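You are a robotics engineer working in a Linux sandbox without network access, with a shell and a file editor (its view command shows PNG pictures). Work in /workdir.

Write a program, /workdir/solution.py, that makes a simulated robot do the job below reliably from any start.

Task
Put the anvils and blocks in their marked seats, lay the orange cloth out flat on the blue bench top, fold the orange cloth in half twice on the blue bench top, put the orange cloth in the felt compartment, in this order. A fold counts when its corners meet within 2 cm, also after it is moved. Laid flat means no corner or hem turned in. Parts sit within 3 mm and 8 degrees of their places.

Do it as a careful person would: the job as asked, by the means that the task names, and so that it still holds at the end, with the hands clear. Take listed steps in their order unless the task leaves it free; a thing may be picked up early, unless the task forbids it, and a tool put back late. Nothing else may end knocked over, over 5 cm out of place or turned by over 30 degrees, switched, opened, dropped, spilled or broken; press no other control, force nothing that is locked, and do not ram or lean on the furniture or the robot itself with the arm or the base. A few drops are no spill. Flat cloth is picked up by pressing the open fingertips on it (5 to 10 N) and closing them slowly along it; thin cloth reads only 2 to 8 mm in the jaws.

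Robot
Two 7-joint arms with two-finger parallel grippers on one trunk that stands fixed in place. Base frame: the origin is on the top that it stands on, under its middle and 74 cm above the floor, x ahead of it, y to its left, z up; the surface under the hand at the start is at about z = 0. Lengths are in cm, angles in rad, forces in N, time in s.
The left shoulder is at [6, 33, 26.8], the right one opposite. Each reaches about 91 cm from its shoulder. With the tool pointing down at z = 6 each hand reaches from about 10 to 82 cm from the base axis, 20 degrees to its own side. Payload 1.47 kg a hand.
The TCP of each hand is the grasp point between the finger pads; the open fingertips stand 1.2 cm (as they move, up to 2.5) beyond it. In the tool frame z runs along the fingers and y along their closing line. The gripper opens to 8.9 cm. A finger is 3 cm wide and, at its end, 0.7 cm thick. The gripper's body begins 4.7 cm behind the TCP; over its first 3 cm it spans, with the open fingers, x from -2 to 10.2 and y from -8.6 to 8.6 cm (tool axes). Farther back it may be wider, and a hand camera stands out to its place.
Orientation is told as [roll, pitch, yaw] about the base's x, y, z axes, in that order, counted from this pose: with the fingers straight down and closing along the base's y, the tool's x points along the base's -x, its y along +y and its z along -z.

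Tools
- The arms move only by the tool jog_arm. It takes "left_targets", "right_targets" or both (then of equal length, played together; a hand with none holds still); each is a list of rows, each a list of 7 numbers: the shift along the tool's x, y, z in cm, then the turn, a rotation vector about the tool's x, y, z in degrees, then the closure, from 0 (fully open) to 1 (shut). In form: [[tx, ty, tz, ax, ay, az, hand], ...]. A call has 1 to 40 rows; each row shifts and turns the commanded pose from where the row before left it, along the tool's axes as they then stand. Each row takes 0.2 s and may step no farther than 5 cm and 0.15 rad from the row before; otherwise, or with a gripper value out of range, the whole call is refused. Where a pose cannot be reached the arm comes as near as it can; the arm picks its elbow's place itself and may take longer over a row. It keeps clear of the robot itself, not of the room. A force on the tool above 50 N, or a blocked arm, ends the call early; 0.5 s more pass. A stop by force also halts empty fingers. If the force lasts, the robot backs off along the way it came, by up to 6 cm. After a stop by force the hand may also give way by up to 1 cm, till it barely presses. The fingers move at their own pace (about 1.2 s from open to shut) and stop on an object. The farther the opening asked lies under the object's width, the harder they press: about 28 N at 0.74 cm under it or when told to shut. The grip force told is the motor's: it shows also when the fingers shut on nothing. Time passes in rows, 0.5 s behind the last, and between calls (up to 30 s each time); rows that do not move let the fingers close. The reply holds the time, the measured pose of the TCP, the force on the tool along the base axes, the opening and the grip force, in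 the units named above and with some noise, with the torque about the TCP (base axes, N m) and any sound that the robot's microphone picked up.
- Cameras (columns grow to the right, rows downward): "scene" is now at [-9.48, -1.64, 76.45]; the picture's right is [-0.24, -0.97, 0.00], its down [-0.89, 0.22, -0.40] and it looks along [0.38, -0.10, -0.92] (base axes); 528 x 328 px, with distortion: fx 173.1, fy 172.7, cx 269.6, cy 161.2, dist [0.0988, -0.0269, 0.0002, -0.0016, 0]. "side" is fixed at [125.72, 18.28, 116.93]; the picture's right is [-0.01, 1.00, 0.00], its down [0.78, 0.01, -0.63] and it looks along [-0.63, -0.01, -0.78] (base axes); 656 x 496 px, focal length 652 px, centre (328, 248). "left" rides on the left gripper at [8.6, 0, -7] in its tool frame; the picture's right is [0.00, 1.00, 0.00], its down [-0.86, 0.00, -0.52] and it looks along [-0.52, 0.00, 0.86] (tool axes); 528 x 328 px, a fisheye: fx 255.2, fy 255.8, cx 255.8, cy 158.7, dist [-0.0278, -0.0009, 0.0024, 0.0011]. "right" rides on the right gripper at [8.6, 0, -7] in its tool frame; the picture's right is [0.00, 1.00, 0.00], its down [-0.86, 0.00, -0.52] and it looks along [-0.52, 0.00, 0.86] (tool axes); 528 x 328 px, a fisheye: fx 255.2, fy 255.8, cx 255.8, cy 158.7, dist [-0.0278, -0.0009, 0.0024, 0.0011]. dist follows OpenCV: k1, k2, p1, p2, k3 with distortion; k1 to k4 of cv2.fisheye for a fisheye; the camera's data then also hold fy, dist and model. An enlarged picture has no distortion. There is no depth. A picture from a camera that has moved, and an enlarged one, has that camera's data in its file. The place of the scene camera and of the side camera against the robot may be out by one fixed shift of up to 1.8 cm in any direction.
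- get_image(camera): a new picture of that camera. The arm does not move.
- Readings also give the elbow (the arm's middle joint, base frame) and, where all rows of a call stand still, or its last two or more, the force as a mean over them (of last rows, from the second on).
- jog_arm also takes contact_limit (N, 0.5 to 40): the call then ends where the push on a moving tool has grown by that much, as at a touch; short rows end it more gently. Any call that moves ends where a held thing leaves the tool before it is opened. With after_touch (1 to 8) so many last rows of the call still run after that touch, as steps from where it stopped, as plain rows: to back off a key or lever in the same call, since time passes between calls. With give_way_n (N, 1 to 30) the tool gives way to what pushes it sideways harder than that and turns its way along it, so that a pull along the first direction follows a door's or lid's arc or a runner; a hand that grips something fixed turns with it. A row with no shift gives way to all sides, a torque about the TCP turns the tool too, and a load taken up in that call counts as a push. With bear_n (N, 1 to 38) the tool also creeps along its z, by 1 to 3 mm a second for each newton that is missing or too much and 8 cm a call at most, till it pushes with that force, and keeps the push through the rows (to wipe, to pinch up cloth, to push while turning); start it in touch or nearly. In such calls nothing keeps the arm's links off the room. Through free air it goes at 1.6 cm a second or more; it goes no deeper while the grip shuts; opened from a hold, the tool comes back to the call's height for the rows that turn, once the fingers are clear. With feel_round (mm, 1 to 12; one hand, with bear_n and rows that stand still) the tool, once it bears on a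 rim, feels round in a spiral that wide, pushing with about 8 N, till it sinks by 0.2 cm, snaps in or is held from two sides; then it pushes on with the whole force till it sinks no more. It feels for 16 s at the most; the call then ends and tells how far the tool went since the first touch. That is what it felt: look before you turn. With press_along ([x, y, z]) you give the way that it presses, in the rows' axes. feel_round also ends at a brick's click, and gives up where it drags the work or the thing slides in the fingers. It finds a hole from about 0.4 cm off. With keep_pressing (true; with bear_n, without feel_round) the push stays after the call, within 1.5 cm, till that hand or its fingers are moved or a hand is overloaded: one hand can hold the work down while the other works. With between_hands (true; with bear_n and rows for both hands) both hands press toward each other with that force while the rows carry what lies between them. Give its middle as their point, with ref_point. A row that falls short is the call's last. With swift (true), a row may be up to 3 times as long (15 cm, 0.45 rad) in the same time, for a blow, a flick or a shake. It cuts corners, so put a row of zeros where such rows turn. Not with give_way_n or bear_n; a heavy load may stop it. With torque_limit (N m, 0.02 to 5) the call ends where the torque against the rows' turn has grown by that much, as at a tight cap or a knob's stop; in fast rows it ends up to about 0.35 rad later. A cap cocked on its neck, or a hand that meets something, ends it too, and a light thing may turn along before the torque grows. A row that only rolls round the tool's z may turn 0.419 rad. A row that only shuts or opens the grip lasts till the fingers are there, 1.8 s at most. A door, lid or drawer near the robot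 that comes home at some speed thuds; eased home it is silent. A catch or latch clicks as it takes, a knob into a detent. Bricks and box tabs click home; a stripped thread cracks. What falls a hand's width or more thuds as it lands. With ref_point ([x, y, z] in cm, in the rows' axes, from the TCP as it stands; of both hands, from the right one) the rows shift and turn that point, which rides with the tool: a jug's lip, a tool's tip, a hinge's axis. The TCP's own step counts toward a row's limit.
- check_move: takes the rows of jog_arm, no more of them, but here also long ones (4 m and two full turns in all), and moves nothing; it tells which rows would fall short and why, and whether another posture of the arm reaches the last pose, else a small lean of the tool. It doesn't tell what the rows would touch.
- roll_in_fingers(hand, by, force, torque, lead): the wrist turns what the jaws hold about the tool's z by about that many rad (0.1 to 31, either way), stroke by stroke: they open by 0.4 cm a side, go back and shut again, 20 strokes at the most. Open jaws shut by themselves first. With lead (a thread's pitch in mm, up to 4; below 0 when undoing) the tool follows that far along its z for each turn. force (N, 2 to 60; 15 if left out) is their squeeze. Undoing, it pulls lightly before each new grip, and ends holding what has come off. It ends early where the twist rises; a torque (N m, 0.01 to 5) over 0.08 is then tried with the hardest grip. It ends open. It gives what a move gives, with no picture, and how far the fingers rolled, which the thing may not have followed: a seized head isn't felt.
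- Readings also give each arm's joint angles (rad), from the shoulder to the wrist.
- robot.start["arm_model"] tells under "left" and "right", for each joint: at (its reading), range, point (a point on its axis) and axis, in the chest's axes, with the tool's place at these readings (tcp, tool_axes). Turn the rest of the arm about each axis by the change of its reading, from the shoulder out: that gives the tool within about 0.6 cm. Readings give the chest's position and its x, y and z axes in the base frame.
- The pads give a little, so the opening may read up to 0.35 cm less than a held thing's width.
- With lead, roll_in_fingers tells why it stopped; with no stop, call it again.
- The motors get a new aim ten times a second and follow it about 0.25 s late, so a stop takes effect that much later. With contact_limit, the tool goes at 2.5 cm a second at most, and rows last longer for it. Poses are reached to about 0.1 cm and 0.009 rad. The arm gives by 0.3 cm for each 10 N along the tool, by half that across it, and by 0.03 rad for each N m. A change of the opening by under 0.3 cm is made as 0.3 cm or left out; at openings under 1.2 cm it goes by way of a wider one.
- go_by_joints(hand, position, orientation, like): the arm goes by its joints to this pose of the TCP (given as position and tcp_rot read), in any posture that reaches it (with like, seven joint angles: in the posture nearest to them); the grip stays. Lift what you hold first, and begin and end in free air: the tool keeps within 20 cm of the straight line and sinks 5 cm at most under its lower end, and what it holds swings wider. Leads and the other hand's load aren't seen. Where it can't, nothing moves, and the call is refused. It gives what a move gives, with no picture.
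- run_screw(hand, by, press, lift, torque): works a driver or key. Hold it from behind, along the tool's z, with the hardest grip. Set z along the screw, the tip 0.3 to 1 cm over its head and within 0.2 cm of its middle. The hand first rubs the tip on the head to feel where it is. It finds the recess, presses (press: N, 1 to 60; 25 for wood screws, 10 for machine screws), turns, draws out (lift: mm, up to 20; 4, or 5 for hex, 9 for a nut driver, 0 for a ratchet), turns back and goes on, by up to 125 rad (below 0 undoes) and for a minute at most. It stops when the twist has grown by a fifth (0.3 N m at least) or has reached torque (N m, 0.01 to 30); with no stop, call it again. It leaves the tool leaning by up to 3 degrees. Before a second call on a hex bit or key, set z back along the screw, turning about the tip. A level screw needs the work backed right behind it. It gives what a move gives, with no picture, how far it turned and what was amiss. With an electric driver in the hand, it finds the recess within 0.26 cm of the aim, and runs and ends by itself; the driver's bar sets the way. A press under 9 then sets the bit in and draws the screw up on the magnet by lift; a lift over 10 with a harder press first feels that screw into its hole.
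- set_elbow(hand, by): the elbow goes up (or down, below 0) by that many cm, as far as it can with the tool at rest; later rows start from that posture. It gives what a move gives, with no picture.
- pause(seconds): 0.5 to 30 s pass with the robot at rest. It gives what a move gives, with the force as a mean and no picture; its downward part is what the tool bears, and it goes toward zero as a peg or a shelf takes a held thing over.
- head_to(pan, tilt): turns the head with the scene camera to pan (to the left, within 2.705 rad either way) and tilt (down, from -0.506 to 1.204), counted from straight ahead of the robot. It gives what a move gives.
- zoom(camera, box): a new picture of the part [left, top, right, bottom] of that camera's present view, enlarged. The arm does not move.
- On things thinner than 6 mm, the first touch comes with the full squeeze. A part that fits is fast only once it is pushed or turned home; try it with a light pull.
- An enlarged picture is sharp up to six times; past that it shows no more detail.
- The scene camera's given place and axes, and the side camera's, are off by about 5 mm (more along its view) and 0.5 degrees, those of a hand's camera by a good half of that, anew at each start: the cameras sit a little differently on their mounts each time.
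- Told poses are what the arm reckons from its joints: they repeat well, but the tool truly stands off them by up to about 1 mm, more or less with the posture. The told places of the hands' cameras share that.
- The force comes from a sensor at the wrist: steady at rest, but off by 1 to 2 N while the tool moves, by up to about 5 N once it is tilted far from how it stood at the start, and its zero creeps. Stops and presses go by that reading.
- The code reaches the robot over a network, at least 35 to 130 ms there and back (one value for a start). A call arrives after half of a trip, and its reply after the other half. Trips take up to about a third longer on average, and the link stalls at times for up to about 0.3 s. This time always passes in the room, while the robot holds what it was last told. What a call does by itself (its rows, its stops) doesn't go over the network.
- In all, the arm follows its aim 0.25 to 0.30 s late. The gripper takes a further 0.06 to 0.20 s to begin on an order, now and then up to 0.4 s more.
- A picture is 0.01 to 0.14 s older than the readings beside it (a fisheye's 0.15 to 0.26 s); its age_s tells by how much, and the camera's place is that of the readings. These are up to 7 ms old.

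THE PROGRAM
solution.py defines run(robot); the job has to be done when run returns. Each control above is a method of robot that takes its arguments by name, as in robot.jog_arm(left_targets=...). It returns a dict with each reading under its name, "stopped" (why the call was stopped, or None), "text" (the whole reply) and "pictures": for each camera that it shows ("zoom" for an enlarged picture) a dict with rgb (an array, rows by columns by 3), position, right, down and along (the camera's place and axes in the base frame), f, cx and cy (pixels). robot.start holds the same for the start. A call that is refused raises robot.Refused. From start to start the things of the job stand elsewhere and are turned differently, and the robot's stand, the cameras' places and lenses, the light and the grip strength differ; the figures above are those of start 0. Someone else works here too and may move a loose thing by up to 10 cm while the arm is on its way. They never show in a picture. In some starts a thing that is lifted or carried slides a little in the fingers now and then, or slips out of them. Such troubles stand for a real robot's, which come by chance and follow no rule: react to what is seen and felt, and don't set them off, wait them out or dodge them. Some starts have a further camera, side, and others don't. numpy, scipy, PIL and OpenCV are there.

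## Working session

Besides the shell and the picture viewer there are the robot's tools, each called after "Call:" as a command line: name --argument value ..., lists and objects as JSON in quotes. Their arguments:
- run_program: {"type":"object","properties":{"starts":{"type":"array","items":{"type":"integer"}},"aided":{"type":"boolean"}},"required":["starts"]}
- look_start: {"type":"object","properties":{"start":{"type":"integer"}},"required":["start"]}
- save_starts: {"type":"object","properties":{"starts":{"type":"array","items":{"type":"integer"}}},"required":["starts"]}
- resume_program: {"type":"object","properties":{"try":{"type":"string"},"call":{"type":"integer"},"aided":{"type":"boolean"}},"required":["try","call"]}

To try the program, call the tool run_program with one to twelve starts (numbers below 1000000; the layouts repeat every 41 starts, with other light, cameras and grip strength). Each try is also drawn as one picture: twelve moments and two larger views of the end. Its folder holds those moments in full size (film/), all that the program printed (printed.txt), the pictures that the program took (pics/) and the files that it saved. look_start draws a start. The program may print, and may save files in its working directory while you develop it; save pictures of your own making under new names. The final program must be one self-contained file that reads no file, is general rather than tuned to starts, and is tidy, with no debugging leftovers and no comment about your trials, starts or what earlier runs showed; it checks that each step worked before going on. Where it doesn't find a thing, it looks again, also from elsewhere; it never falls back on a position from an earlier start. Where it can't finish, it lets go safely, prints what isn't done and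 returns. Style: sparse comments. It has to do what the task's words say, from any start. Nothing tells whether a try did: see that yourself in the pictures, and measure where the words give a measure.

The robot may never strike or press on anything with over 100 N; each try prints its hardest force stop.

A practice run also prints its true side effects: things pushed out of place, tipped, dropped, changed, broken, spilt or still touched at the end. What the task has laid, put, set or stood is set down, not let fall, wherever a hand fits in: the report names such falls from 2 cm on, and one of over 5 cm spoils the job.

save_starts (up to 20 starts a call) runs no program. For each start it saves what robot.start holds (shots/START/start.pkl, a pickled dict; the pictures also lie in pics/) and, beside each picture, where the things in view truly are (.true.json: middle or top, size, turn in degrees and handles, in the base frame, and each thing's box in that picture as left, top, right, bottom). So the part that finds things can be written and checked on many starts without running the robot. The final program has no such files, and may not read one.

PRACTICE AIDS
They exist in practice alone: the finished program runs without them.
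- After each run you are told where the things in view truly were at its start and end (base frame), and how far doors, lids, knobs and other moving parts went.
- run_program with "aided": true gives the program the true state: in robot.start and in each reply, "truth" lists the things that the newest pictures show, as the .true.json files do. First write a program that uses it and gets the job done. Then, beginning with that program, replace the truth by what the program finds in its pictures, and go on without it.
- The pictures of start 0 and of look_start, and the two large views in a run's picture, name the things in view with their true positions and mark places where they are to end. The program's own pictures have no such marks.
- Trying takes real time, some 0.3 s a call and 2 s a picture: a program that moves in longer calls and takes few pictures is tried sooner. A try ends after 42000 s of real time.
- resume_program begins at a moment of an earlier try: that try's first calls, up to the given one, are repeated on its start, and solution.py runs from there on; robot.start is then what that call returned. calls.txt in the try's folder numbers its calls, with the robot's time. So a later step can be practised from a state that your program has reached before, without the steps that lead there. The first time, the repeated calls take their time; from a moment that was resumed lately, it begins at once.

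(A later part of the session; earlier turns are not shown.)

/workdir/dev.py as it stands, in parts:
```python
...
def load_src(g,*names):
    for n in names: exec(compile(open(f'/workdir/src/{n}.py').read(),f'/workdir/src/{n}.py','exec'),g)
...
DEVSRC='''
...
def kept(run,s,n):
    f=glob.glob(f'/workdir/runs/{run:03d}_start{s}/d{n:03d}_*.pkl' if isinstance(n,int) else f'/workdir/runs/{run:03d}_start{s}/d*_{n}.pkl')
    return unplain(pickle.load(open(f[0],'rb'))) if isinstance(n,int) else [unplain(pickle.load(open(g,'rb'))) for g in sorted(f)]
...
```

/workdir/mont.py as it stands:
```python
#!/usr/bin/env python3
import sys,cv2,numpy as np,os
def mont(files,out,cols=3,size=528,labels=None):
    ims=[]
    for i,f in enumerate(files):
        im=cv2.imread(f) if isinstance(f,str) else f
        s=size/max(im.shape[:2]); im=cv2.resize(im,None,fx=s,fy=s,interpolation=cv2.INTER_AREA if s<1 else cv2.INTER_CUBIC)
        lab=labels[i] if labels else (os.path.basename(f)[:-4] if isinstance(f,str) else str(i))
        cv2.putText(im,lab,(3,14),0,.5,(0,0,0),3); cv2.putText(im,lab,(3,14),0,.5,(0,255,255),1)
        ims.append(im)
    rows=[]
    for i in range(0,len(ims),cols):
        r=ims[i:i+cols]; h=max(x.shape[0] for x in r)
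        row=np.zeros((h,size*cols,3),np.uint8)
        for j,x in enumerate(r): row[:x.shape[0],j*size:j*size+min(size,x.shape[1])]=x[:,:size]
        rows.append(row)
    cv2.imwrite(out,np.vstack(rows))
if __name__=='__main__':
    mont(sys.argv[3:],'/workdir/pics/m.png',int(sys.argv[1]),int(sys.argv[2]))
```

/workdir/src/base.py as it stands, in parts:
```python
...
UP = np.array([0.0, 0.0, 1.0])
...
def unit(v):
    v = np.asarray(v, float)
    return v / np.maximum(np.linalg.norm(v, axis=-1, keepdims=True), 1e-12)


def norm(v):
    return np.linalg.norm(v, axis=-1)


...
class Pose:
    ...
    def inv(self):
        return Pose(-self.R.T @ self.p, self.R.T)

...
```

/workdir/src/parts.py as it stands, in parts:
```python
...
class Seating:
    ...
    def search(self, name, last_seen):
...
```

```bash
cd /workdir; cat seq.py; python seq.py 35; for s in 41 42 43 44 4 46 48 50 52 53 56 145; do echo "== $s"; grep -h "front\|GATE\|TROUBLE\|STOWED\|FOLDED\|brink:\|ACT: [fs]" runs/035_start$s/log.txt | sed -e 's/(\[\[.*//' -e "s/('ERR', \([0-9.]*\))/E\1/" -e 's/\[\([0-9]*\) [0-9]*\]/\1/' -e 's/front: //' -e 's/SPREAD //' | cut -c1-60 | tr '\n' '|'; echo; done
```

```text
"""seq.py run : one line per start with the cloth actions and the share lying open after each"""
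import sys,glob,re
for f in sorted(glob.glob(f'runs/{int(sys.argv[1]):03d}_start*/log.txt'),key=lambda f:int(re.search(r'start(\d+)',f)[1])):
    o=[]
    for l in open(f):
        t=l.split('] ',1)[1]
        if t.startswith('look'):
            m=re.search(r'#(\d+) (\d+)',t); o.append(f'{int(m[2])//10}')
        elif t.startswith('draw out'): o.append('D')
        elif t.startswith('spread'): o.append('S')
        elif t.startswith('ACT'): o.append(t.split()[1])
        elif t.startswith('TROUBLE'): o.append('!'+''.join(w[0] for w in t.split()[2:]))
        elif t.startswith(('FOLDED','STOWED')): o.append(t[0]+'='+t.split()[-1].strip(')'))
        elif 'out of reach' in t and not t.startswith('CRASH'): o.append('short')
        elif t.startswith('CRASH') and 'OutOfTime' not in t: o.append('CRASH')
    print(re.search(r'start(\d+)',f)[1]+':',' '.join(o))
4: 25 D 35 R- 60 R+ 78 He 82 He 78 He 77 He 97 f1 49 F=1.18 f2 49 F=1.05 !dnm 24 D 26 D 29 D CRASH
41: 18 D 36 R+ 40 R- 84 He 94 i 94 f1 !dnm 49 R- 93 i 96 He 95 i 97 f1 49 F=1.03 f2 49 F=1.02 24 F=1.96 st 25 F=1.98 !dnm CRASH
42: 22 D 40 R- 52 R+ 74 He 72 R- 95 f1 49 F=0.88 f2 49 F=0.87 !dnm 26 D 40 D 40 R- 46 R+e 53 R- 55 R+ CRASH
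43: !fdngrtfa !sbdnsitf 21 D 24 D 32 D 60 R+ !cdnsitf 57 R- 89 He 96 f1 46 F=1.0 f2 46 F=0.86 re re re short !cfewnls 42 R+ 46 R- 95 f1 CRASH
44: short !fdngrtsb 21 D 30 D 47 R- 45 R+ !cdnsitf 31 D 38 R+ 70 R+e 95 i 95 f1 short short !cdnsitf 72 R- short short !cdnsitf short 25 D 25 R+ 24 R- 41 R+e 43 R- CRASH
46: 21 D 36 R+ !fdnctc 37 R- 49 R+ 57 D 45 R+ 51 R- 82 He 90 He 92 He 94 He 97 f1 49 F=1.21 f2 49 F=1.14 24 F=1.58 st 25 F=1.58 CRASH
48: !fdngrtbb !fdngrtbb 23 D 32 R- 65 R+e 96 f1 48 F=0.71 f2 48 F=0.64 25 F=1.35 st 25 F=1.31 !dnm 27 D 36 R+ 34 R- 77 He CRASH
50: !fdngrtbb 21 D 34 R- !fdnctc 35 R+ 37 R- 46 R+ 74 He short short !cdnsitf 71 R+ short short !cdnsitf short 50 D 32 R+ 53 R- 66 R+e 96 i 96 f1 !dnm 45 R+e 50 R- CRASH
52: 19 D 35 R- 57 R+e 94 i 96 f1 !dnm 49 R- 45 R+ 47 R- 42 R+ 62 R- 82 He 98 f1 49 F=1.37 f2 49 F=1.33 49 F=1.02 CRASH
53: !fainpitf 22 D 29 R+ 66 R+ 72 R+ 86 He short short !cdnsitf 84 He 89 He 95 95 H- 95 f1 49 F=1.44 f2 49 F=1.42 24 F=1.5 st 25 F=1.53 CRASH
56: 18 D 21 D 49 R+ 40 R- 58 R+ 88 He 90 He 91 He 97 f1 44 F=0.92 f2 44 F=0.9 45 F=1.42 !dnm 25 D 68 R- CRASH
145: 22 D 43 R- 44 R+ 58 R- 63 R+e 96 f1 49 F=0.99 f2 49 F=1.03 24 F=1.62 st 24 F=2.03 25 F=1.79 S=1.79 DONE
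== 41
211 brink: -26.55 [33.53 -0.12  0.  ]|350 ACT: f1|385 #41 left 2 0.88 E4.51 |385 #42 right 2 2.13 E4.51 |385 GATE: False E4.51|385 TROUBLE: corners do not meet|482 ACT: f1|517 #57 left 2 1.13 E1.03 |517 #58 right 2 0.88 E1.03 |517 GATE: True E1.03|524 FOLDED: E1.03|524 ACT: f2|536 FOLDED: E1.02|601 #68 left 2 1.37 E1.96 |601 #69 right 4 4.88 E1.96 |601 GATE: False E1.96|607 FOLDED: E1.96|607 ACT: st|619 FOLDED: E1.98|665 #76 right 4 6.16 E2.24 |665 GATE: False E2.24|665 TROUBLE: corners do not meet|
== 42
185 brink: -26.85 [33.52  0.1   0.  ]|333 ACT: f1|366 #43 left 2 0.99 E0.88 |366 #44 right 2 0.99 E0.88 |366 GATE: True E0.88|373 FOLDED: E0.88|373 ACT: f2|387 FOLDED: E0.87|450 #54 left 2 3.69 E2.63 |450 #55 right 3 2.51 E2.63 |450 GATE: False E2.63|450 TROUBLE: corners do not meet|
== 43
77 TROUBLE: the fingers did not get round the flat anvil|272 TROUBLE: the steel block did not stay in the fingers|372 brink: -26.90 [43.53 -0.01  0.  ]|488 TROUBLE: the cloth did not stay in the fingers|552 ACT: f1|586 #50 left 2 1.21 E1.0 |586 #51 right 2 0.79 E1.0 |586 GATE: True E1.0|593 FOLDED: E1.0|593 ACT: f2|606 FOLDED: E0.86|672 TROUBLE: the cloth's free end would not lie straight|735 ACT: f1|
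== 44
129 TROUBLE: the fingers did not get round the steel block|227 brink: -26.85 [33.56  0.06  0.  ]|340 TROUBLE: the cloth did not stay in the fingers|456 ACT: f1|476 TROUBLE: the cloth did not stay in the fingers|498 TROUBLE: the cloth did not stay in the fingers|
== 4
185 brink: -26.45 [33.44 -0.23  0.  ]|400 ACT: f1|434 #49 left 2 1.12 E1.18 |434 #50 right 2 1.60 E1.18 |434 GATE: True E1.18|441 FOLDED: E1.18|441 ACT: f2|454 FOLDED: E1.05|517 #60 left 2 1.54 E2.51 |517 #61 right 3 2.46 E2.51 |517 GATE: False E2.51|517 TROUBLE: corners do not meet|
== 46
195 brink: -26.75 [33.47 -0.    0.  ]|241 TROUBLE: the fingers did not catch the cloth|511 ACT: f1|544 #59 left 2 1.61 E1.21 |544 #60 right 2 0.68 E1.21 |544 GATE: True E1.21|551 FOLDED: E1.21|551 ACT: f2|564 FOLDED: E1.14|622 #70 left 2 1.98 E1.58 |622 #71 right 4 1.57 E1.58 |622 GATE: False E1.58|628 FOLDED: E1.58|628 ACT: st|639 FOLDED: E1.58|
== 48
169 TROUBLE: the fingers did not get round the brass block|217 TROUBLE: the fingers did not get round the brass block|282 brink: -26.45 [33.47 -0.07  0.  ]|373 ACT: f1|408 #43 left 2 1.07 E0.71 |408 #44 right 1 0.00 E0.71 |408 GATE: True E0.71|415 FOLDED: E0.71|415 ACT: f2|428 FOLDED: E0.64|505 #54 left 2 2.62 E1.35 |505 #55 right 4 1.57 E1.35 |505 GATE: False E1.35|511 FOLDED: E1.35|511 ACT: st|523 FOLDED: E1.31|574 #62 right 4 1.85 E2.53 |574 GATE: True E2.53|574 TROUBLE: corners do not meet|
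== 50
172 TROUBLE: the fingers did not get round the brass block|240 brink: -26.95 [33.5   0.08  0.  ]|288 TROUBLE: the fingers did not catch the cloth|401 TROUBLE: the cloth did not stay in the fingers|432 TROUBLE: the cloth did not stay in the fingers|571 ACT: f1|605 #60 left 1 0.00 E3.35 |605 #61 right 2 1.18 E3.35 |605 GATE: True E3.35|605 TROUBLE: corners do not meet|
== 52
176 brink: -27.50 [33.51  0.44  0.  ]|287 ACT: f1|320 #38 left 2 1.61 E2.58 |320 #39 right 2 3.79 E2.58 |320 GATE: False E2.58|320 TROUBLE: corners do not meet|496 ACT: f1|538 #64 left 2 1.00 E1.37 |538 #65 right 2 1.67 E1.37 |538 GATE: True E1.37|544 FOLDED: E1.37|544 ACT: f2|557 FOLDED: E1.33|595 FOLDED: E1.02|
== 53
75 TROUBLE: the flat anvil is not properly in the fingers|253 brink: -27.15 [38.65  0.12  0.  ]|399 TROUBLE: the cloth did not stay in the fingers|498 ACT: f1|532 #54 left 2 2.00 E1.44 |532 #55 right 2 0.79 E1.44 |532 GATE: False E1.44|538 FOLDED: E1.44|538 ACT: f2|551 FOLDED: E1.42|611 #65 left 2 1.63 E1.5 |611 #66 right 2 0.72 E1.5 |611 GATE: True E1.5|618 FOLDED: E1.5|618 ACT: st|629 FOLDED: E1.53|
== 56
197 brink: -26.30 [33.47 -0.2   0.  ]|442 ACT: f1|475 #54 left 2 0.93 E0.92 |475 #55 right 2 1.28 E0.92 |475 GATE: True E0.92|482 FOLDED: E0.92|482 ACT: f2|494 FOLDED: E0.9|533 FOLDED: E1.42|594 #67 left 2 4.40 E3.89 |594 #68 right 3 3.78 E3.89 |594 GATE: False E3.89|594 TROUBLE: corners do not meet|
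== 145
191 brink: -26.45 [43.46 -0.01  0.  ]|338 ACT: f1|371 #43 left 2 1.06 E0.99 |371 #44 right 2 1.10 E0.99 |371 GATE: True E0.99|378 FOLDED: E0.99|378 ACT: f2|391 FOLDED: E1.03|450 #54 left 2 2.19 E1.62 |450 #55 right 4 1.66 E1.62 |450 GATE: False E1.62|456 FOLDED: E1.62|456 ACT: st|467 FOLDED: E2.03|514 #62 right 4 2.00 E1.79 |514 GATE: False E1.79|525 FOLDED: E1.79|525 STOWED: [9.03 8.96 1.8 ] E1.79|
```

```bash
cd /workdir; for s in 44 50 53 43; do echo == $s; grep -h "out of reach\|reposed\|lost" runs/035_start$s/log.txt | cut -c1-420 | head -8; done; head -c 600 runs/035_start44/calls.txt; cat f1.py; cat f2.py; cat f0.py
```

```text
== 44
[127 501] jog: {'right': ([ 31.96, -27.4 ,   8.23])}  ["right hand out of reach, approached as far as the arm can: row 2 (row 2: the arm would meet the robot's body; short by 0.4 cm and 0.0 rad)"]
[339 2744] lost: [40.68 32.85  2.5   2.36  0.  ] [0.23, 0.0]
[475 4145] jog: {'left': ([60.4 , 31.96, 14.69]), 'right': ([41.04, 11.92, 14.87])}  ['right hand out of reach, approached as far as the arm can: row 17 (row 17: joint 1 at its end (1 is at the shoulder); short by 0.5 cm and 0.0 rad)']
[475 4145] lost: [50.55 22.1  12.44 -0.78  0.  ] [0.21, 0.21]
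[476 4161] jog: {'left': ([60.43, 31.85, 12.96]), 'right': ([40.82, 12.04, 14.22])}  ['right hand out of reach, approached as far as the arm can: row 2 (row 2: joint 1 at its end (1 is at the shoulder); short by 1.4 cm and 0.0 rad)']
[497 4369] jog: {'left': ([59.03, 32.99, 24.13]), 'right': ([41.  , 11.52, 22.08])}  ['right hand out of reach, approached as far as the arm can: row 10 (row 10: joint 1 at its end (1 is at the shoulder); short by 3.3 cm and 0.0 rad)']
[497 4369] lost: [49.23 23.13 21.67 -0.79  0.32] [0.21, 0.21]
[498 4384] jog: {'left': ([58.82, 33.3 , 23.51]), 'right': ([40.92, 11.52, 22.04])}  ['right hand out of reach, approached as far as the arm can: row 1 (row 1: joint 1 at its end (1 is at the shoulder); short by 3.2 cm and 0.0 rad)']
== 50
[400 3475] jog: {'left': ([59.67, 32.29,  7.91]), 'right': ([43.77, 11.64,  8.83])}  ['right hand out of reach, approached as far as the arm can: row 20 (row 20: joint 1 at its end (1 is at the shoulder); short by 3.5 cm and 0.0 rad)']
[400 3475] lost: [50.53 22.98  5.38  2.36  0.  ] [0.33, 0.24]
[401 3490] jog: {'left': ([59.59, 32.2 ,  7.34]), 'right': ([43.63, 11.67,  8.8 ])}  ['right hand out of reach, approached as far as the arm can: row 1 (row 1: joint 1 at its end (1 is at the shoulder); short by 3.4 cm and 0.0 rad)']
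[431 3832] jog: {'left': ([60.42, 32.93, 16.05]), 'right': ([42.48, 11.44, 18.27])}  ['right hand out of reach, approached as far as the arm can: row 11 (row 11: joint 1 at its end (1 is at the shoulder); short by 3.4 cm and 0.0 rad)']
[431 3832] lost: [50.47 23.04 13.55  2.36  0.  ] [0.24, 0.24]
[432 3848] jog: {'left': ([59.58, 33.51, 15.77]), 'right': ([42.39, 11.48, 18.14])}  ['right hand out of reach, approached as far as the arm can: row 1 (row 1: joint 1 at its end (1 is at the shoulder); short by 4.0 cm and 0.0 rad)']
[436 3863] jog: {'left': ([59.57, 33.53, 18.87]), 'right': ([42.58, 11.38, 19.47])}  ['right hand out of reach, approached as far as the arm can: row 8 (row 8: joint 1 at its end (1 is at the shoulder); short by 1.7 cm and 0.0 rad)']
== 53
[398 3226] jog: {'left': ([59.83, 32.55,  7.9 ]), 'right': ([42.78, 11.74,  8.56])}  ['right hand out of reach, approached as far as the arm can: row 20 (row 20: joint 1 at its end (1 is at the shoulder); short by 2.5 cm and 0.0 rad)']
[398 3226] lost: [50.54 22.97  5.39  2.36  0.  ] [0.19, 0.19]
[399 3239] jog: {'left': ([60.  , 32.53,  7.24]), 'right': ([42.7 , 11.78,  8.58])}  ['right hand out of reach, approached as far as the arm can: row 1 (row 1: joint 1 at its end (1 is at the shoulder); short by 2.6 cm and 0.0 rad)']
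[555 5064] reposed: right [0.487, -0.267, -0.017, 2.374, 0.002, 1.033, -1.105] None
== 43
[485 3318] lost: [61.63 12.21 31.38  2.48  0.  ] [0.03, 0.2]
[610 4560] reposed: right [0.421, -0.436, 0.0, 2.517, 0.002, 1.058, -1.148] None
[672 5688] jog: {'left': ([60.36, 40.39,  3.92]), 'right': ([66.92, 29.17,  5.05])}  ['right hand out of reach, approached as far as the arm can: row 7 (row 7: the arm is stretched; short by 0.7 cm and 0.0 rad)']
1 0.1 s get_image
2 3.9 s jog_arm
3 7.2 s jog_arm
4 7.2 s get_image
5 7.3 s zoom
6 9.4 s jog_arm
7 9.5 s zoom
8 13.9 s jog_arm
9 14.0 s zoom
10 18.8 s jog_arm
11 18.9 s zoom
12 24.7 s jog_arm
13 28.3 s jog_arm
14 28.4 s get_image
15 28.4 s zoom
16 28.5 s zoom
17 32.6 s jog_arm
18 32.7 s zoom
19 32.8 s zoom
20 37.0 s jog_arm
21 37.1 s zoom
22 37.1 s zoom
23 40.6 s jog_arm
24 40.7 s zoom
25 40.8 s zoom
26 62.3 s check_move
27 70.8 s jog_arm
28 70.8 s zoom
29 72.3 s jog_arm
30 75.0 s jog_arm
31 78.2 s jog_arm
32 82.4 s jog_arm
33 82.5 s zoom
34 84.2 s jog_arm
35 87.0 s jog_arm
36 89.9 s jog_arm
3"""f1.py run starts: fold 1 trace"""
import sys,re,numpy as np,ast
def f(a): return ','.join('%.1f'%x for x in a)
for s in sys.argv[2:]:
    L=[l.split('] ',1)[-1] for l in open(f'runs/{int(sys.argv[1]):03d}_start{s}/log.txt').read().split('\n') if ' jog:' not in l]
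    for i,t in enumerate(L):
        if t.startswith('ACT: f1'):
            j=next((k for k in range(i+1,len(L)) if L[k].startswith(('FOLDED','TROUBLE'))),len(L)); rows=L[i:j]
            cs=[k for k,r in enumerate(rows) if r.startswith('corner')]
            if len(cs)<2: continue
            T=lambda r:np.array(ast.literal_eval(re.search(r'\((\[\[.*?\]\]), ',r)[1]))
            C=T(rows[cs[-1]]); o=np.argsort(C[:,2]); ids=sorted(o[:2],key=lambda i:C[i,0])+sorted(o[2:],key=lambda i:C[i,0])
            print(s,[r[9:25] for r in rows if r.startswith(('pinched','tight'))],'seen',*[r.split()[1]+re.sub(r'\s+',' ',r[r.index('['):r.index('(')]).replace(' 0. ]',']') for r in (rows[cs[-1]],rows[cs[-2]])])
            for r in rows[cs[-1]:]:
                if '([[' in r and not r.startswith('hand'):
                    C=T(r)[ids]; print('   ',r.split()[1],'bottom',f(C[0]),f(C[1]),'top',f(C[2]),f(C[3]))
"""f2.py run starts: corner pairs through the folds. held=near end, free=far end; offsets are top minus bottom"""
import sys,re,numpy as np,ast
np.set_printoptions(precision=1,suppress=True,sign=' ')
def f(a): return ','.join('%.1f'%x for x in a)
for s in sys.argv[2:]:
    L=open(f'runs/{int(sys.argv[1]):03d}_start{s}/log.txt').read().split('\n'); on=False; ids=None
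    print('==',s,L[0].split(':',1)[1])
    for l in L:
        m=re.search(r'\((\[\[.*?\]\]), ([\d.]+), ([\d.]+)\)',l); t=l.split('] ',1)[-1]
        if t.startswith('ACT'):
            on=t.split()[1] in('f1','f2','st','re'); stage=t.split()[1] if t.split()[1]!='re' else stage
            if stage=='f1': ids=None
            if on: print(t)
        if not on: continue
        if m:
            C=np.array(ast.literal_eval(m[1]))
            if ids is None:
                o=np.argsort(C[:,2]); bot=sorted(o[:2],key=lambda i:C[i,0]); top=sorted(o[2:],key=lambda i:C[i,0]); ids=[bot[0],top[0],bot[1],top[1]]
            b,a,d,c=C[ids]; tag=t.split()[0][:4]+t.split()[1]
            if stage=='f1' and not tag.startswith('look'): continue
            if tag.startswith('corn'): print('  ',tag,re.sub(r'\s+',' ',t[t.index('['):t.index('(')]))
            else: print('  ',tag,'near',f(b),'d',f(a-b),'| far',f(d),'d',f(c-d))
        elif t.startswith(('clasped','pinched','tight','TROU')): print('  ',t[:32])
"""corner states at the looks before fold 1, and after it"""
import sys,re,numpy as np,ast
for s in sys.argv[2:]:
    L=[l.split('] ',1)[-1] for l in open(f'runs/{int(sys.argv[1]):03d}_start{s}/log.txt').read().split('\n') if ' jog:' not in l]
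    i=next(k for k,t in enumerate(L) if t.startswith('ACT: f1'))
    looks=[k for k,t in enumerate(L) if t.startswith('look')]
    ks=[k for k in looks if k<i][-2:]+[k for k in looks if k>i][:1]
    print(s)
    for k in ks:
        C=ast.literal_eval(re.search(r'\((\[\[.*?\]\]), ',L[k])[1]); act=next((t for t in L[k:] if t.startswith('ACT')),'')[5:8]
        print('  ',L[k].split()[1],C,act)
```

```bash
cd /workdir
python - <<'EOF'
import pickle
s=pickle.load(open('shots/0/start.pkl','rb'))
for h in ('left','right'):
    m=s['arm_model'][h]
    print(h,[j['range'] for j in (m['joints'] if 'joints' in m else m)])
EOF
python f1.py 35 41 50 52 43 56 42 4 46 48 53 145; cat helds.py
```

```text
41 ['[0.2, 0.2] [0.0,', ": False 27.83 {'"] seen #39[16.47 -5.86] 0.74 0.44 0.50  #38[47.44 -6.65] 1.53 -0.70 0.39 
    #39 bottom 16.5,-5.7,0.1 47.4,-6.7,0.1 top 17.9,13.7,11.9 47.9,12.7,11.1
    #40 bottom 16.5,-5.9,0.1 47.4,-7.0,0.1 top 18.0,-2.1,2.1 48.0,-3.3,1.0
    #41 bottom 17.0,-9.8,0.1 47.7,-7.1,0.1 top 18.1,-5.4,0.9 48.2,-6.3,0.2
    #42 bottom 17.0,-9.8,0.1 47.7,-7.1,0.1 top 18.1,-5.4,0.9 48.2,-6.3,0.2
41 ['[0.2, 0.25] [0.0'] seen #55[17.33 -6.67] 1.55 -0.33 0.92  #54[48.48 -6.03] 0.91 0.42 0.46 
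    #55 bottom 17.7,-6.3,0.1 48.5,-5.8,0.1 top 17.0,13.4,10.3 48.6,13.1,10.4
    #56 bottom 17.7,-6.2,0.1 48.6,-5.9,0.1 top 17.8,-3.0,0.4 49.2,-2.2,0.5
    #57 bottom 17.7,-8.1,0.1 48.8,-6.5,0.1 top 18.1,-7.6,0.4 49.3,-5.7,0.5
    #58 bottom 17.7,-8.1,0.1 48.8,-6.5,0.1 top 18.1,-7.6,0.4 49.3,-5.7,0.5
    #59 bottom 17.7,-8.1,0.1 48.8,-6.5,0.1 top 18.1,-7.6,0.4 49.3,-5.7,0.5
50 ['[0.24, 0.2] [0.0'] seen #58[15.48 -4.6] -0.31 1.59 0.51  #57[46.66 -6.14] 1.22 -1.28 0.52 
    #58 bottom 15.4,-4.3,0.1 46.5,-6.2,0.1 top 17.4,13.3,10.4 46.7,12.5,11.5
    #59 bottom 15.4,-4.3,0.1 46.5,-6.3,0.1 top 16.7,-1.5,0.6 46.0,-3.1,1.7
    #60 bottom 15.6,-4.4,0.1 47.1,-6.3,0.1 top 16.5,-5.0,0.3 45.4,-3.6,0.8
    #61 bottom 15.6,-4.4,0.1 47.1,-6.3,0.1 top 16.5,-5.0,0.3 45.4,-3.6,0.8
52 ['[0.2, 0.24] [0.0'] seen #36[18.68 -7.2] 2.64 -1.98 0.47  #35[48.82 -5.95] 1.39 0.50 0.22 
    #36 bottom 18.3,-7.0,0.1 48.7,-6.0,0.1 top 17.6,14.3,12.2 48.3,13.3,10.3
    #37 bottom 18.3,-7.0,0.1 48.6,-6.3,0.1 top 18.6,-3.4,2.3 49.4,-2.4,0.6
    #38 bottom 18.1,-6.4,0.1 48.6,-7.0,0.1 top 18.6,-3.8,0.2 49.7,-5.8,0.2
    #39 bottom 18.1,-6.4,0.1 48.6,-7.0,0.1 top 18.6,-3.8,0.2 49.7,-5.8,0.2
52 ['[0.2, 0.2] [0.01'] seen #62[16.84 -5.83] 1.88 0.22 0.23  #61[47.83 -5.9] 1.94 -0.13 0.30 
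    #62 bottom 16.6,-5.9,0.1 47.8,-5.7,0.1 top 17.4,13.6,10.7 48.5,14.3,11.9
    #63 bottom 16.6,-5.9,0.1 47.8,-5.8,0.1 top 17.5,-2.1,0.7 48.4,-0.9,2.0
    #64 bottom 16.6,-6.4,0.1 48.0,-6.5,0.1 top 17.8,-5.7,0.3 48.4,-5.7,0.3
    #65 bottom 16.6,-6.4,0.1 48.0,-6.5,0.1 top 17.8,-5.7,0.3 48.4,-5.7,0.3
    #66 bottom 16.6,-6.4,0.1 48.0,-6.5,0.1 top 17.8,-5.7,0.3 48.4,-5.7,0.3
43 ['[0.2, 0.25] [0.0'] seen #48[27.77 -5.73] 0.71 -0.81 0.25  #47[58.74 -5.45] 0.43 0.64 0.34 
    #48 bottom 27.7,-6.0,0.1 58.9,-5.3,0.1 top 27.0,13.6,10.4 58.4,13.0,10.6
    #49 bottom 27.8,-5.8,0.1 59.0,-5.5,0.1 top 27.8,-2.1,0.5 59.1,-1.8,0.6
    #50 bottom 27.9,-6.4,0.1 59.1,-6.3,0.1 top 28.3,-6.1,0.3 59.1,-5.3,0.5
    #51 bottom 27.9,-6.4,0.1 59.1,-6.3,0.1 top 28.3,-6.1,0.3 59.1,-5.3,0.5
    #52 bottom 27.9,-6.4,0.1 59.1,-6.3,0.1 top 28.3,-6.1,0.3 59.1,-5.3,0.5
56 ['[0.2, 0.2] [0.0,'] seen #52[17.93 -5.49] 0.29 -1.00 0.56  #51[49.36 -4.42] -0.78 1.36 0.42 
    #52 bottom 18.4,-5.5,0.1 49.5,-4.1,0.1 top 17.2,12.7,10.5 48.2,12.3,11.0
    #53 bottom 18.3,-5.3,0.1 49.5,-4.1,0.1 top 18.4,-2.6,0.7 49.3,-1.4,1.4
    #54 bottom 18.3,-6.0,0.1 49.7,-4.5,0.1 top 18.7,-5.8,0.9 49.2,-4.1,0.3
    #55 bottom 18.3,-6.0,0.1 49.7,-4.5,0.1 top 18.7,-5.8,0.9 49.2,-4.1,0.3
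    #56 bottom 18.3,-6.0,0.1 49.7,-4.5,0.1 top 18.7,-5.8,0.9 49.2,-4.1,0.3
42 ['[0.2, 0.2] [0.0,'] seen #41[16.56 -5.07] 0.17 0.61 0.11  #40[47.39 -5.81] 0.91 -0.49 1.15 
    #41 bottom 16.6,-4.9,0.3 46.6,-5.3,0.6 top 17.1,13.9,10.5 48.2,13.2,10.5
    #42 bottom 16.7,-5.5,0.3 46.6,-5.7,0.5 top 16.9,-1.6,0.5 48.0,-2.3,0.7
    #43 bottom 16.7,-6.4,0.1 47.3,-6.5,0.1 top 16.9,-5.7,0.2 47.8,-5.8,0.4
    #44 bottom 16.7,-6.4,0.1 47.3,-6.5,0.1 top 16.9,-5.7,0.2 47.8,-5.8,0.4
    #45 bottom 16.7,-6.4,0.1 47.3,-6.5,0.1 top 16.9,-5.7,0.2 47.8,-5.8,0.4
4 ['[0.19, 0.19] [0.'] seen #47[16.59 -5.87] 0.64 0.29 0.18  #46[47.99 -6.14] 0.91 0.00 0.36 
    #47 bottom 16.6,-6.0,0.1 48.0,-6.0,0.1 top 16.8,12.7,10.9 48.3,12.7,10.7
    #48 bottom 16.8,-6.6,0.1 48.2,-6.4,0.1 top 17.0,-3.1,0.8 48.4,-2.6,0.7
    #49 bottom 16.8,-7.0,0.1 48.3,-6.9,0.1 top 17.2,-6.2,0.8 48.4,-6.0,0.4
    #50 bottom 16.8,-7.0,0.1 48.3,-6.9,0.1 top 17.2,-6.2,0.8 48.4,-6.0,0.4
    #51 bottom 16.8,-7.0,0.1 48.3,-6.9,0.1 top 17.2,-6.2,0.8 48.4,-6.0,0.4
46 ['[0.2, 0.2] [0.01'] seen #57[18.01 -6.31] 1.31 -0.85 0.25  #56[49.33 -5.88] 0.88 1.55 0.44 
    #57 bottom 18.2,-6.4,0.2 49.3,-5.6,0.1 top 17.2,12.8,10.7 46.4,12.4,9.8
    #58 bottom 18.2,-6.1,0.2 49.3,-5.8,0.1 top 18.1,-3.6,0.9 47.4,-2.7,0.2
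    #59 bottom 18.0,-6.7,0.1 49.5,-6.6,0.1 top 18.3,-6.8,0.6 48.7,-5.9,0.6
    #60 bottom 18.0,-6.7,0.1 49.5,-6.6,0.1 top 18.3,-6.8,0.6 48.7,-5.9,0.6
    #61 bottom 18.0,-6.7,0.1 49.5,-6.6,0.1 top 18.3,-6.8,0.6 48.7,-5.9,0.6
48 ['[0.2, 0.2] [0.01', ": False 27.75 {'"] seen #41[16.93 -5.89] 0.82 -0.04 0.24  #40[48.27 -5.78] 0.71 0.23 0.46 
    #41 bottom 17.1,-5.9,0.1 48.3,-5.5,0.1 top 16.6,13.8,11.7 47.8,12.5,10.6
    #42 bottom 17.1,-5.9,0.1 48.3,-5.6,0.1 top 17.1,-2.0,1.9 48.1,-2.6,0.8
    #43 bottom 17.1,-6.1,0.1 48.4,-6.1,0.1 top 16.9,-6.0,0.1 48.3,-5.6,0.6
    #44 bottom 17.1,-6.1,0.1 48.4,-6.1,0.1 top 16.9,-6.0,0.1 48.3,-5.6,0.6
    #45 bottom 17.1,-6.1,0.1 48.4,-6.1,0.1 top 16.9,-6.0,0.1 48.3,-5.6,0.6
53 ['[0.19, 0.19] [0.'] seen #52[22.08 -5.74] 0.85 0.12 0.47  #51[53.18 -6.83] 1.95 0.08 1.01 
    #52 bottom 22.1,-5.8,0.1 52.8,-6.3,0.1 top 22.4,13.5,10.5 52.4,12.4,10.6
    #53 bottom 22.1,-6.0,0.1 53.0,-7.0,0.1 top 22.4,-2.4,0.7 52.7,-4.1,1.0
    #54 bottom 22.1,-6.8,0.1 53.2,-7.7,0.1 top 22.4,-6.3,0.2 52.9,-6.7,1.1
    #55 bottom 22.1,-6.8,0.1 53.2,-7.7,0.1 top 22.4,-6.3,0.2 52.9,-6.7,1.1
    #56 bottom 22.1,-6.8,0.1 53.2,-7.7,0.1 top 22.4,-6.3,0.2 52.9,-6.7,1.1
145 ['[0.19, 0.23] [0.'] seen #41[26.37 -5.15] 0.14 0.37 0.40  #40[57.74 -5.3] 0.29 -0.45 0.35 
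    #41 bottom 26.4,-5.3,0.1 57.6,-5.4,0.1 top 26.9,13.8,10.6 58.3,12.7,10.7
    #42 bottom 26.5,-5.8,0.1 57.7,-5.7,0.1 top 26.7,-1.7,0.5 58.3,-2.0,0.9
    #43 bottom 26.4,-6.7,0.1 57.9,-6.1,0.1 top 26.9,-5.9,0.2 58.2,-5.2,0.2
    #44 bottom 26.4,-6.7,0.1 57.9,-6.1,0.1 top 26.9,-5.9,0.2 58.2,-5.2,0.2
    #45 bottom 26.4,-6.7,0.1 57.9,-6.1,0.1 top 26.9,-5.9,0.2 58.2,-5.2,0.2
"""helds.py run cols size s:n,n,n ..."""
from dev import *
import cv2
run,cols,size=map(int,sys.argv[1:4]); ims=[]
for a in sys.argv[4:]:
    s,ns=a.split(':')
    for n in ns.split(','):
        f=glob.glob(f'runs/{run:03d}_start{s}/d{int(n):03d}_*.pkl')
        im=cv2.resize(pickle.load(open(f[0],'rb'))['view']['rgb'][...,::-1],(size,size),interpolation=cv2.INTER_AREA) if f else np.zeros((size,size,3),np.uint8)
        cv2.putText(im,f'{s}#{n}',(2,12),0,.45,(0,255,255),1); ims.append(im)
ims+=[np.zeros_like(ims[0])]*(-len(ims)%cols)
cv2.imwrite('pics/m.png',np.vstack([np.hstack(ims[i:i+cols]) for i in range(0,len(ims),cols)]))Traceback (most recent call last):
  File "<stdin>", line 5, in <module>
TypeError: string indices must be integers, not 'str'
```

```bash
cd /workdir; python - <<'EOF'
import pickle
s=pickle.load(open('shots/0/start.pkl','rb'))
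print(s['arm_model']['right']['range'])
EOF
python helds.py 35 5 300 41:35,36,37,40,42 50:54,55,56,59,60 52:32,33,34,37,39 43:44,45,46,49,52 56:48,49,50,53,56
```

```text
[[-3.05433, 3.05433], [-2.02458, 2.05949], [-3.05433, 3.05433], [-0.05236, 3.15905], [-3.05433, 3.05433], [-1.65806, 3.10669], [-3.05433, 3.05433]]
```

View /workdir/pics/m.png

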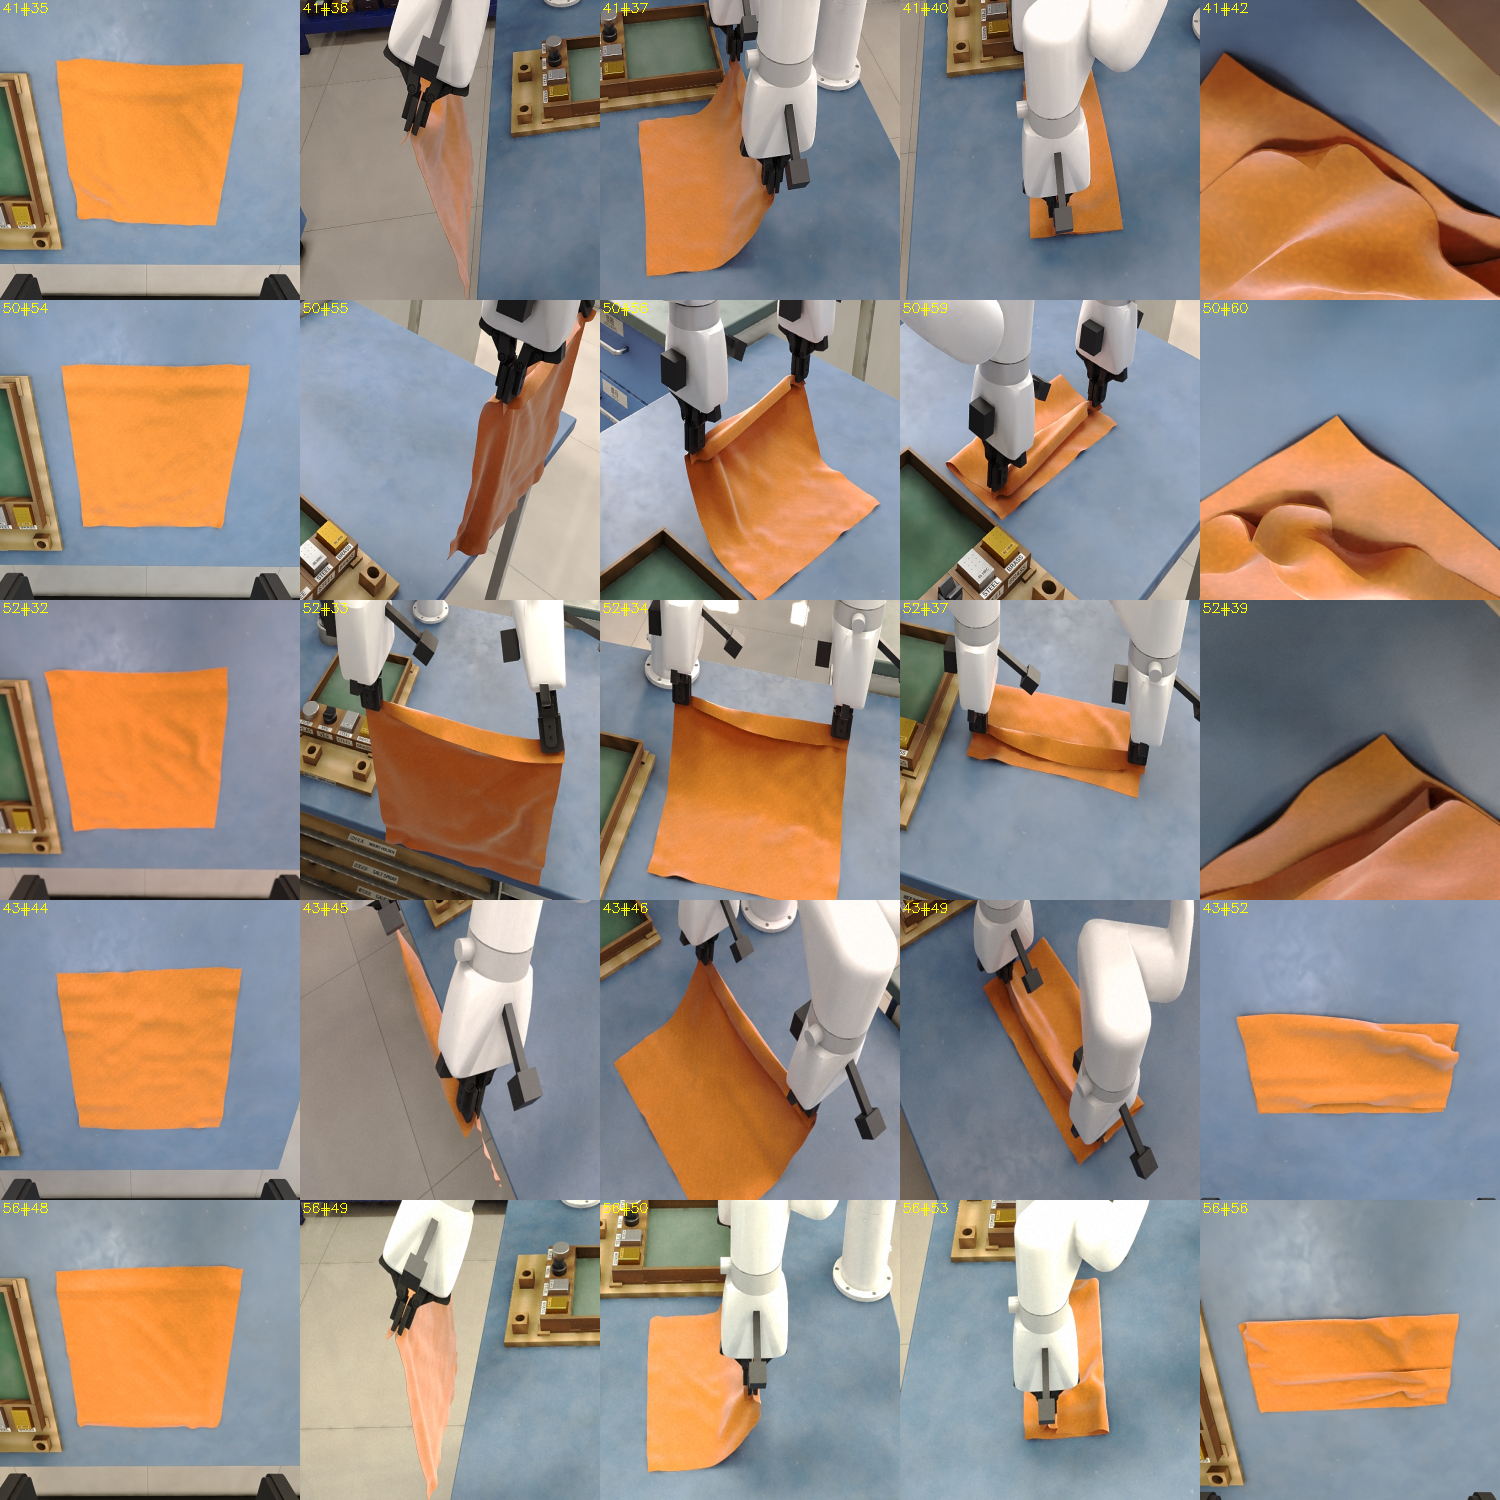

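```bash
cd /workdir; cat > t19.py <<'EOF'
"""true inset of the outer finger at the fold-1 pinch against the tail that results"""
from dev import *
import re,ast
load_src(globals(),'base','shapes'); exec(DEVSRC)
R=[]
for f in sorted(glob.glob('runs/03[1-9]_start*/log.txt')):
    run,s=map(int,re.search(r'(\d+)_start(\d+)',f).groups())
    if sys.argv[1:] and run!=int(sys.argv[1]): continue
    L=[l.split('] ',1)[-1] for l in open(f).read().split('\n')]
    T=lambda r:np.array(ast.literal_eval(re.search(r'\((\[\[.*?\]\]), ',r)[1]))
    for i,t in enumerate(L):
        if not t.startswith('ACT: f1'): continue
        try:
            k=max(k for k in range(i) if L[k].startswith('look')); d=kept(run,s,int(re.search(r'#(\d+)',L[k])[1])); case=d['case']
            c=next(k for k in range(i,len(L)) if L[k].startswith('corner')); e=next(k for k in range(i,len(L)) if L[k].startswith(('FOLDED','GATE')))
        except Exception as x: continue
        if sum(l.startswith('closed') for l in L[i:c])>1 or any(l.startswith('TROUBLE') for l in L[i:c]): continue
        C=T(L[k]); C2=T(L[c]); j=next(k for k in range(i,len(L)) if L[k].startswith('down'))-1
        P=case.inv()([ast.literal_eval(x) for x in re.findall(r'\((\[.*?\])\)',L[j])[:2]])
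        out=np.cross(unit((P[0]-P[1])*[1,1,0]),UP); out*=-np.sign(out[1])
        g=float(next(l for l in L[i:c] if l.startswith('closed')).split()[1])
        Ce=T(next(l for l in L[e::-1] if '([[' in l))
        for h,p in zip('LR',P):
            n=np.argmin(norm(C-p)); o=np.argsort(norm(Ce-Ce[n]))[1]
            R.append(((C[n]-p)@out-g/2,abs((C[n]-p)@np.cross(UP,out)),12-C2[n,2],*(Ce[n]-Ce[o]),g,f'{run}:{s}{h}'))
for r in sorted(R): print(' '.join('%5.2f'%x for x in r[:-1]),r[-1])
EOF
python t19.py
```

```text
Traceback (most recent call last):
  File "/workdir/t19.py", line 20, in <module>
    out=np.cross(unit((P[0]-P[1])*[1,1,0]),UP); out*=-np.sign(out[1])
                            ~^^^
IndexError: index 1 is out of bounds for axis 0 with size 1
```

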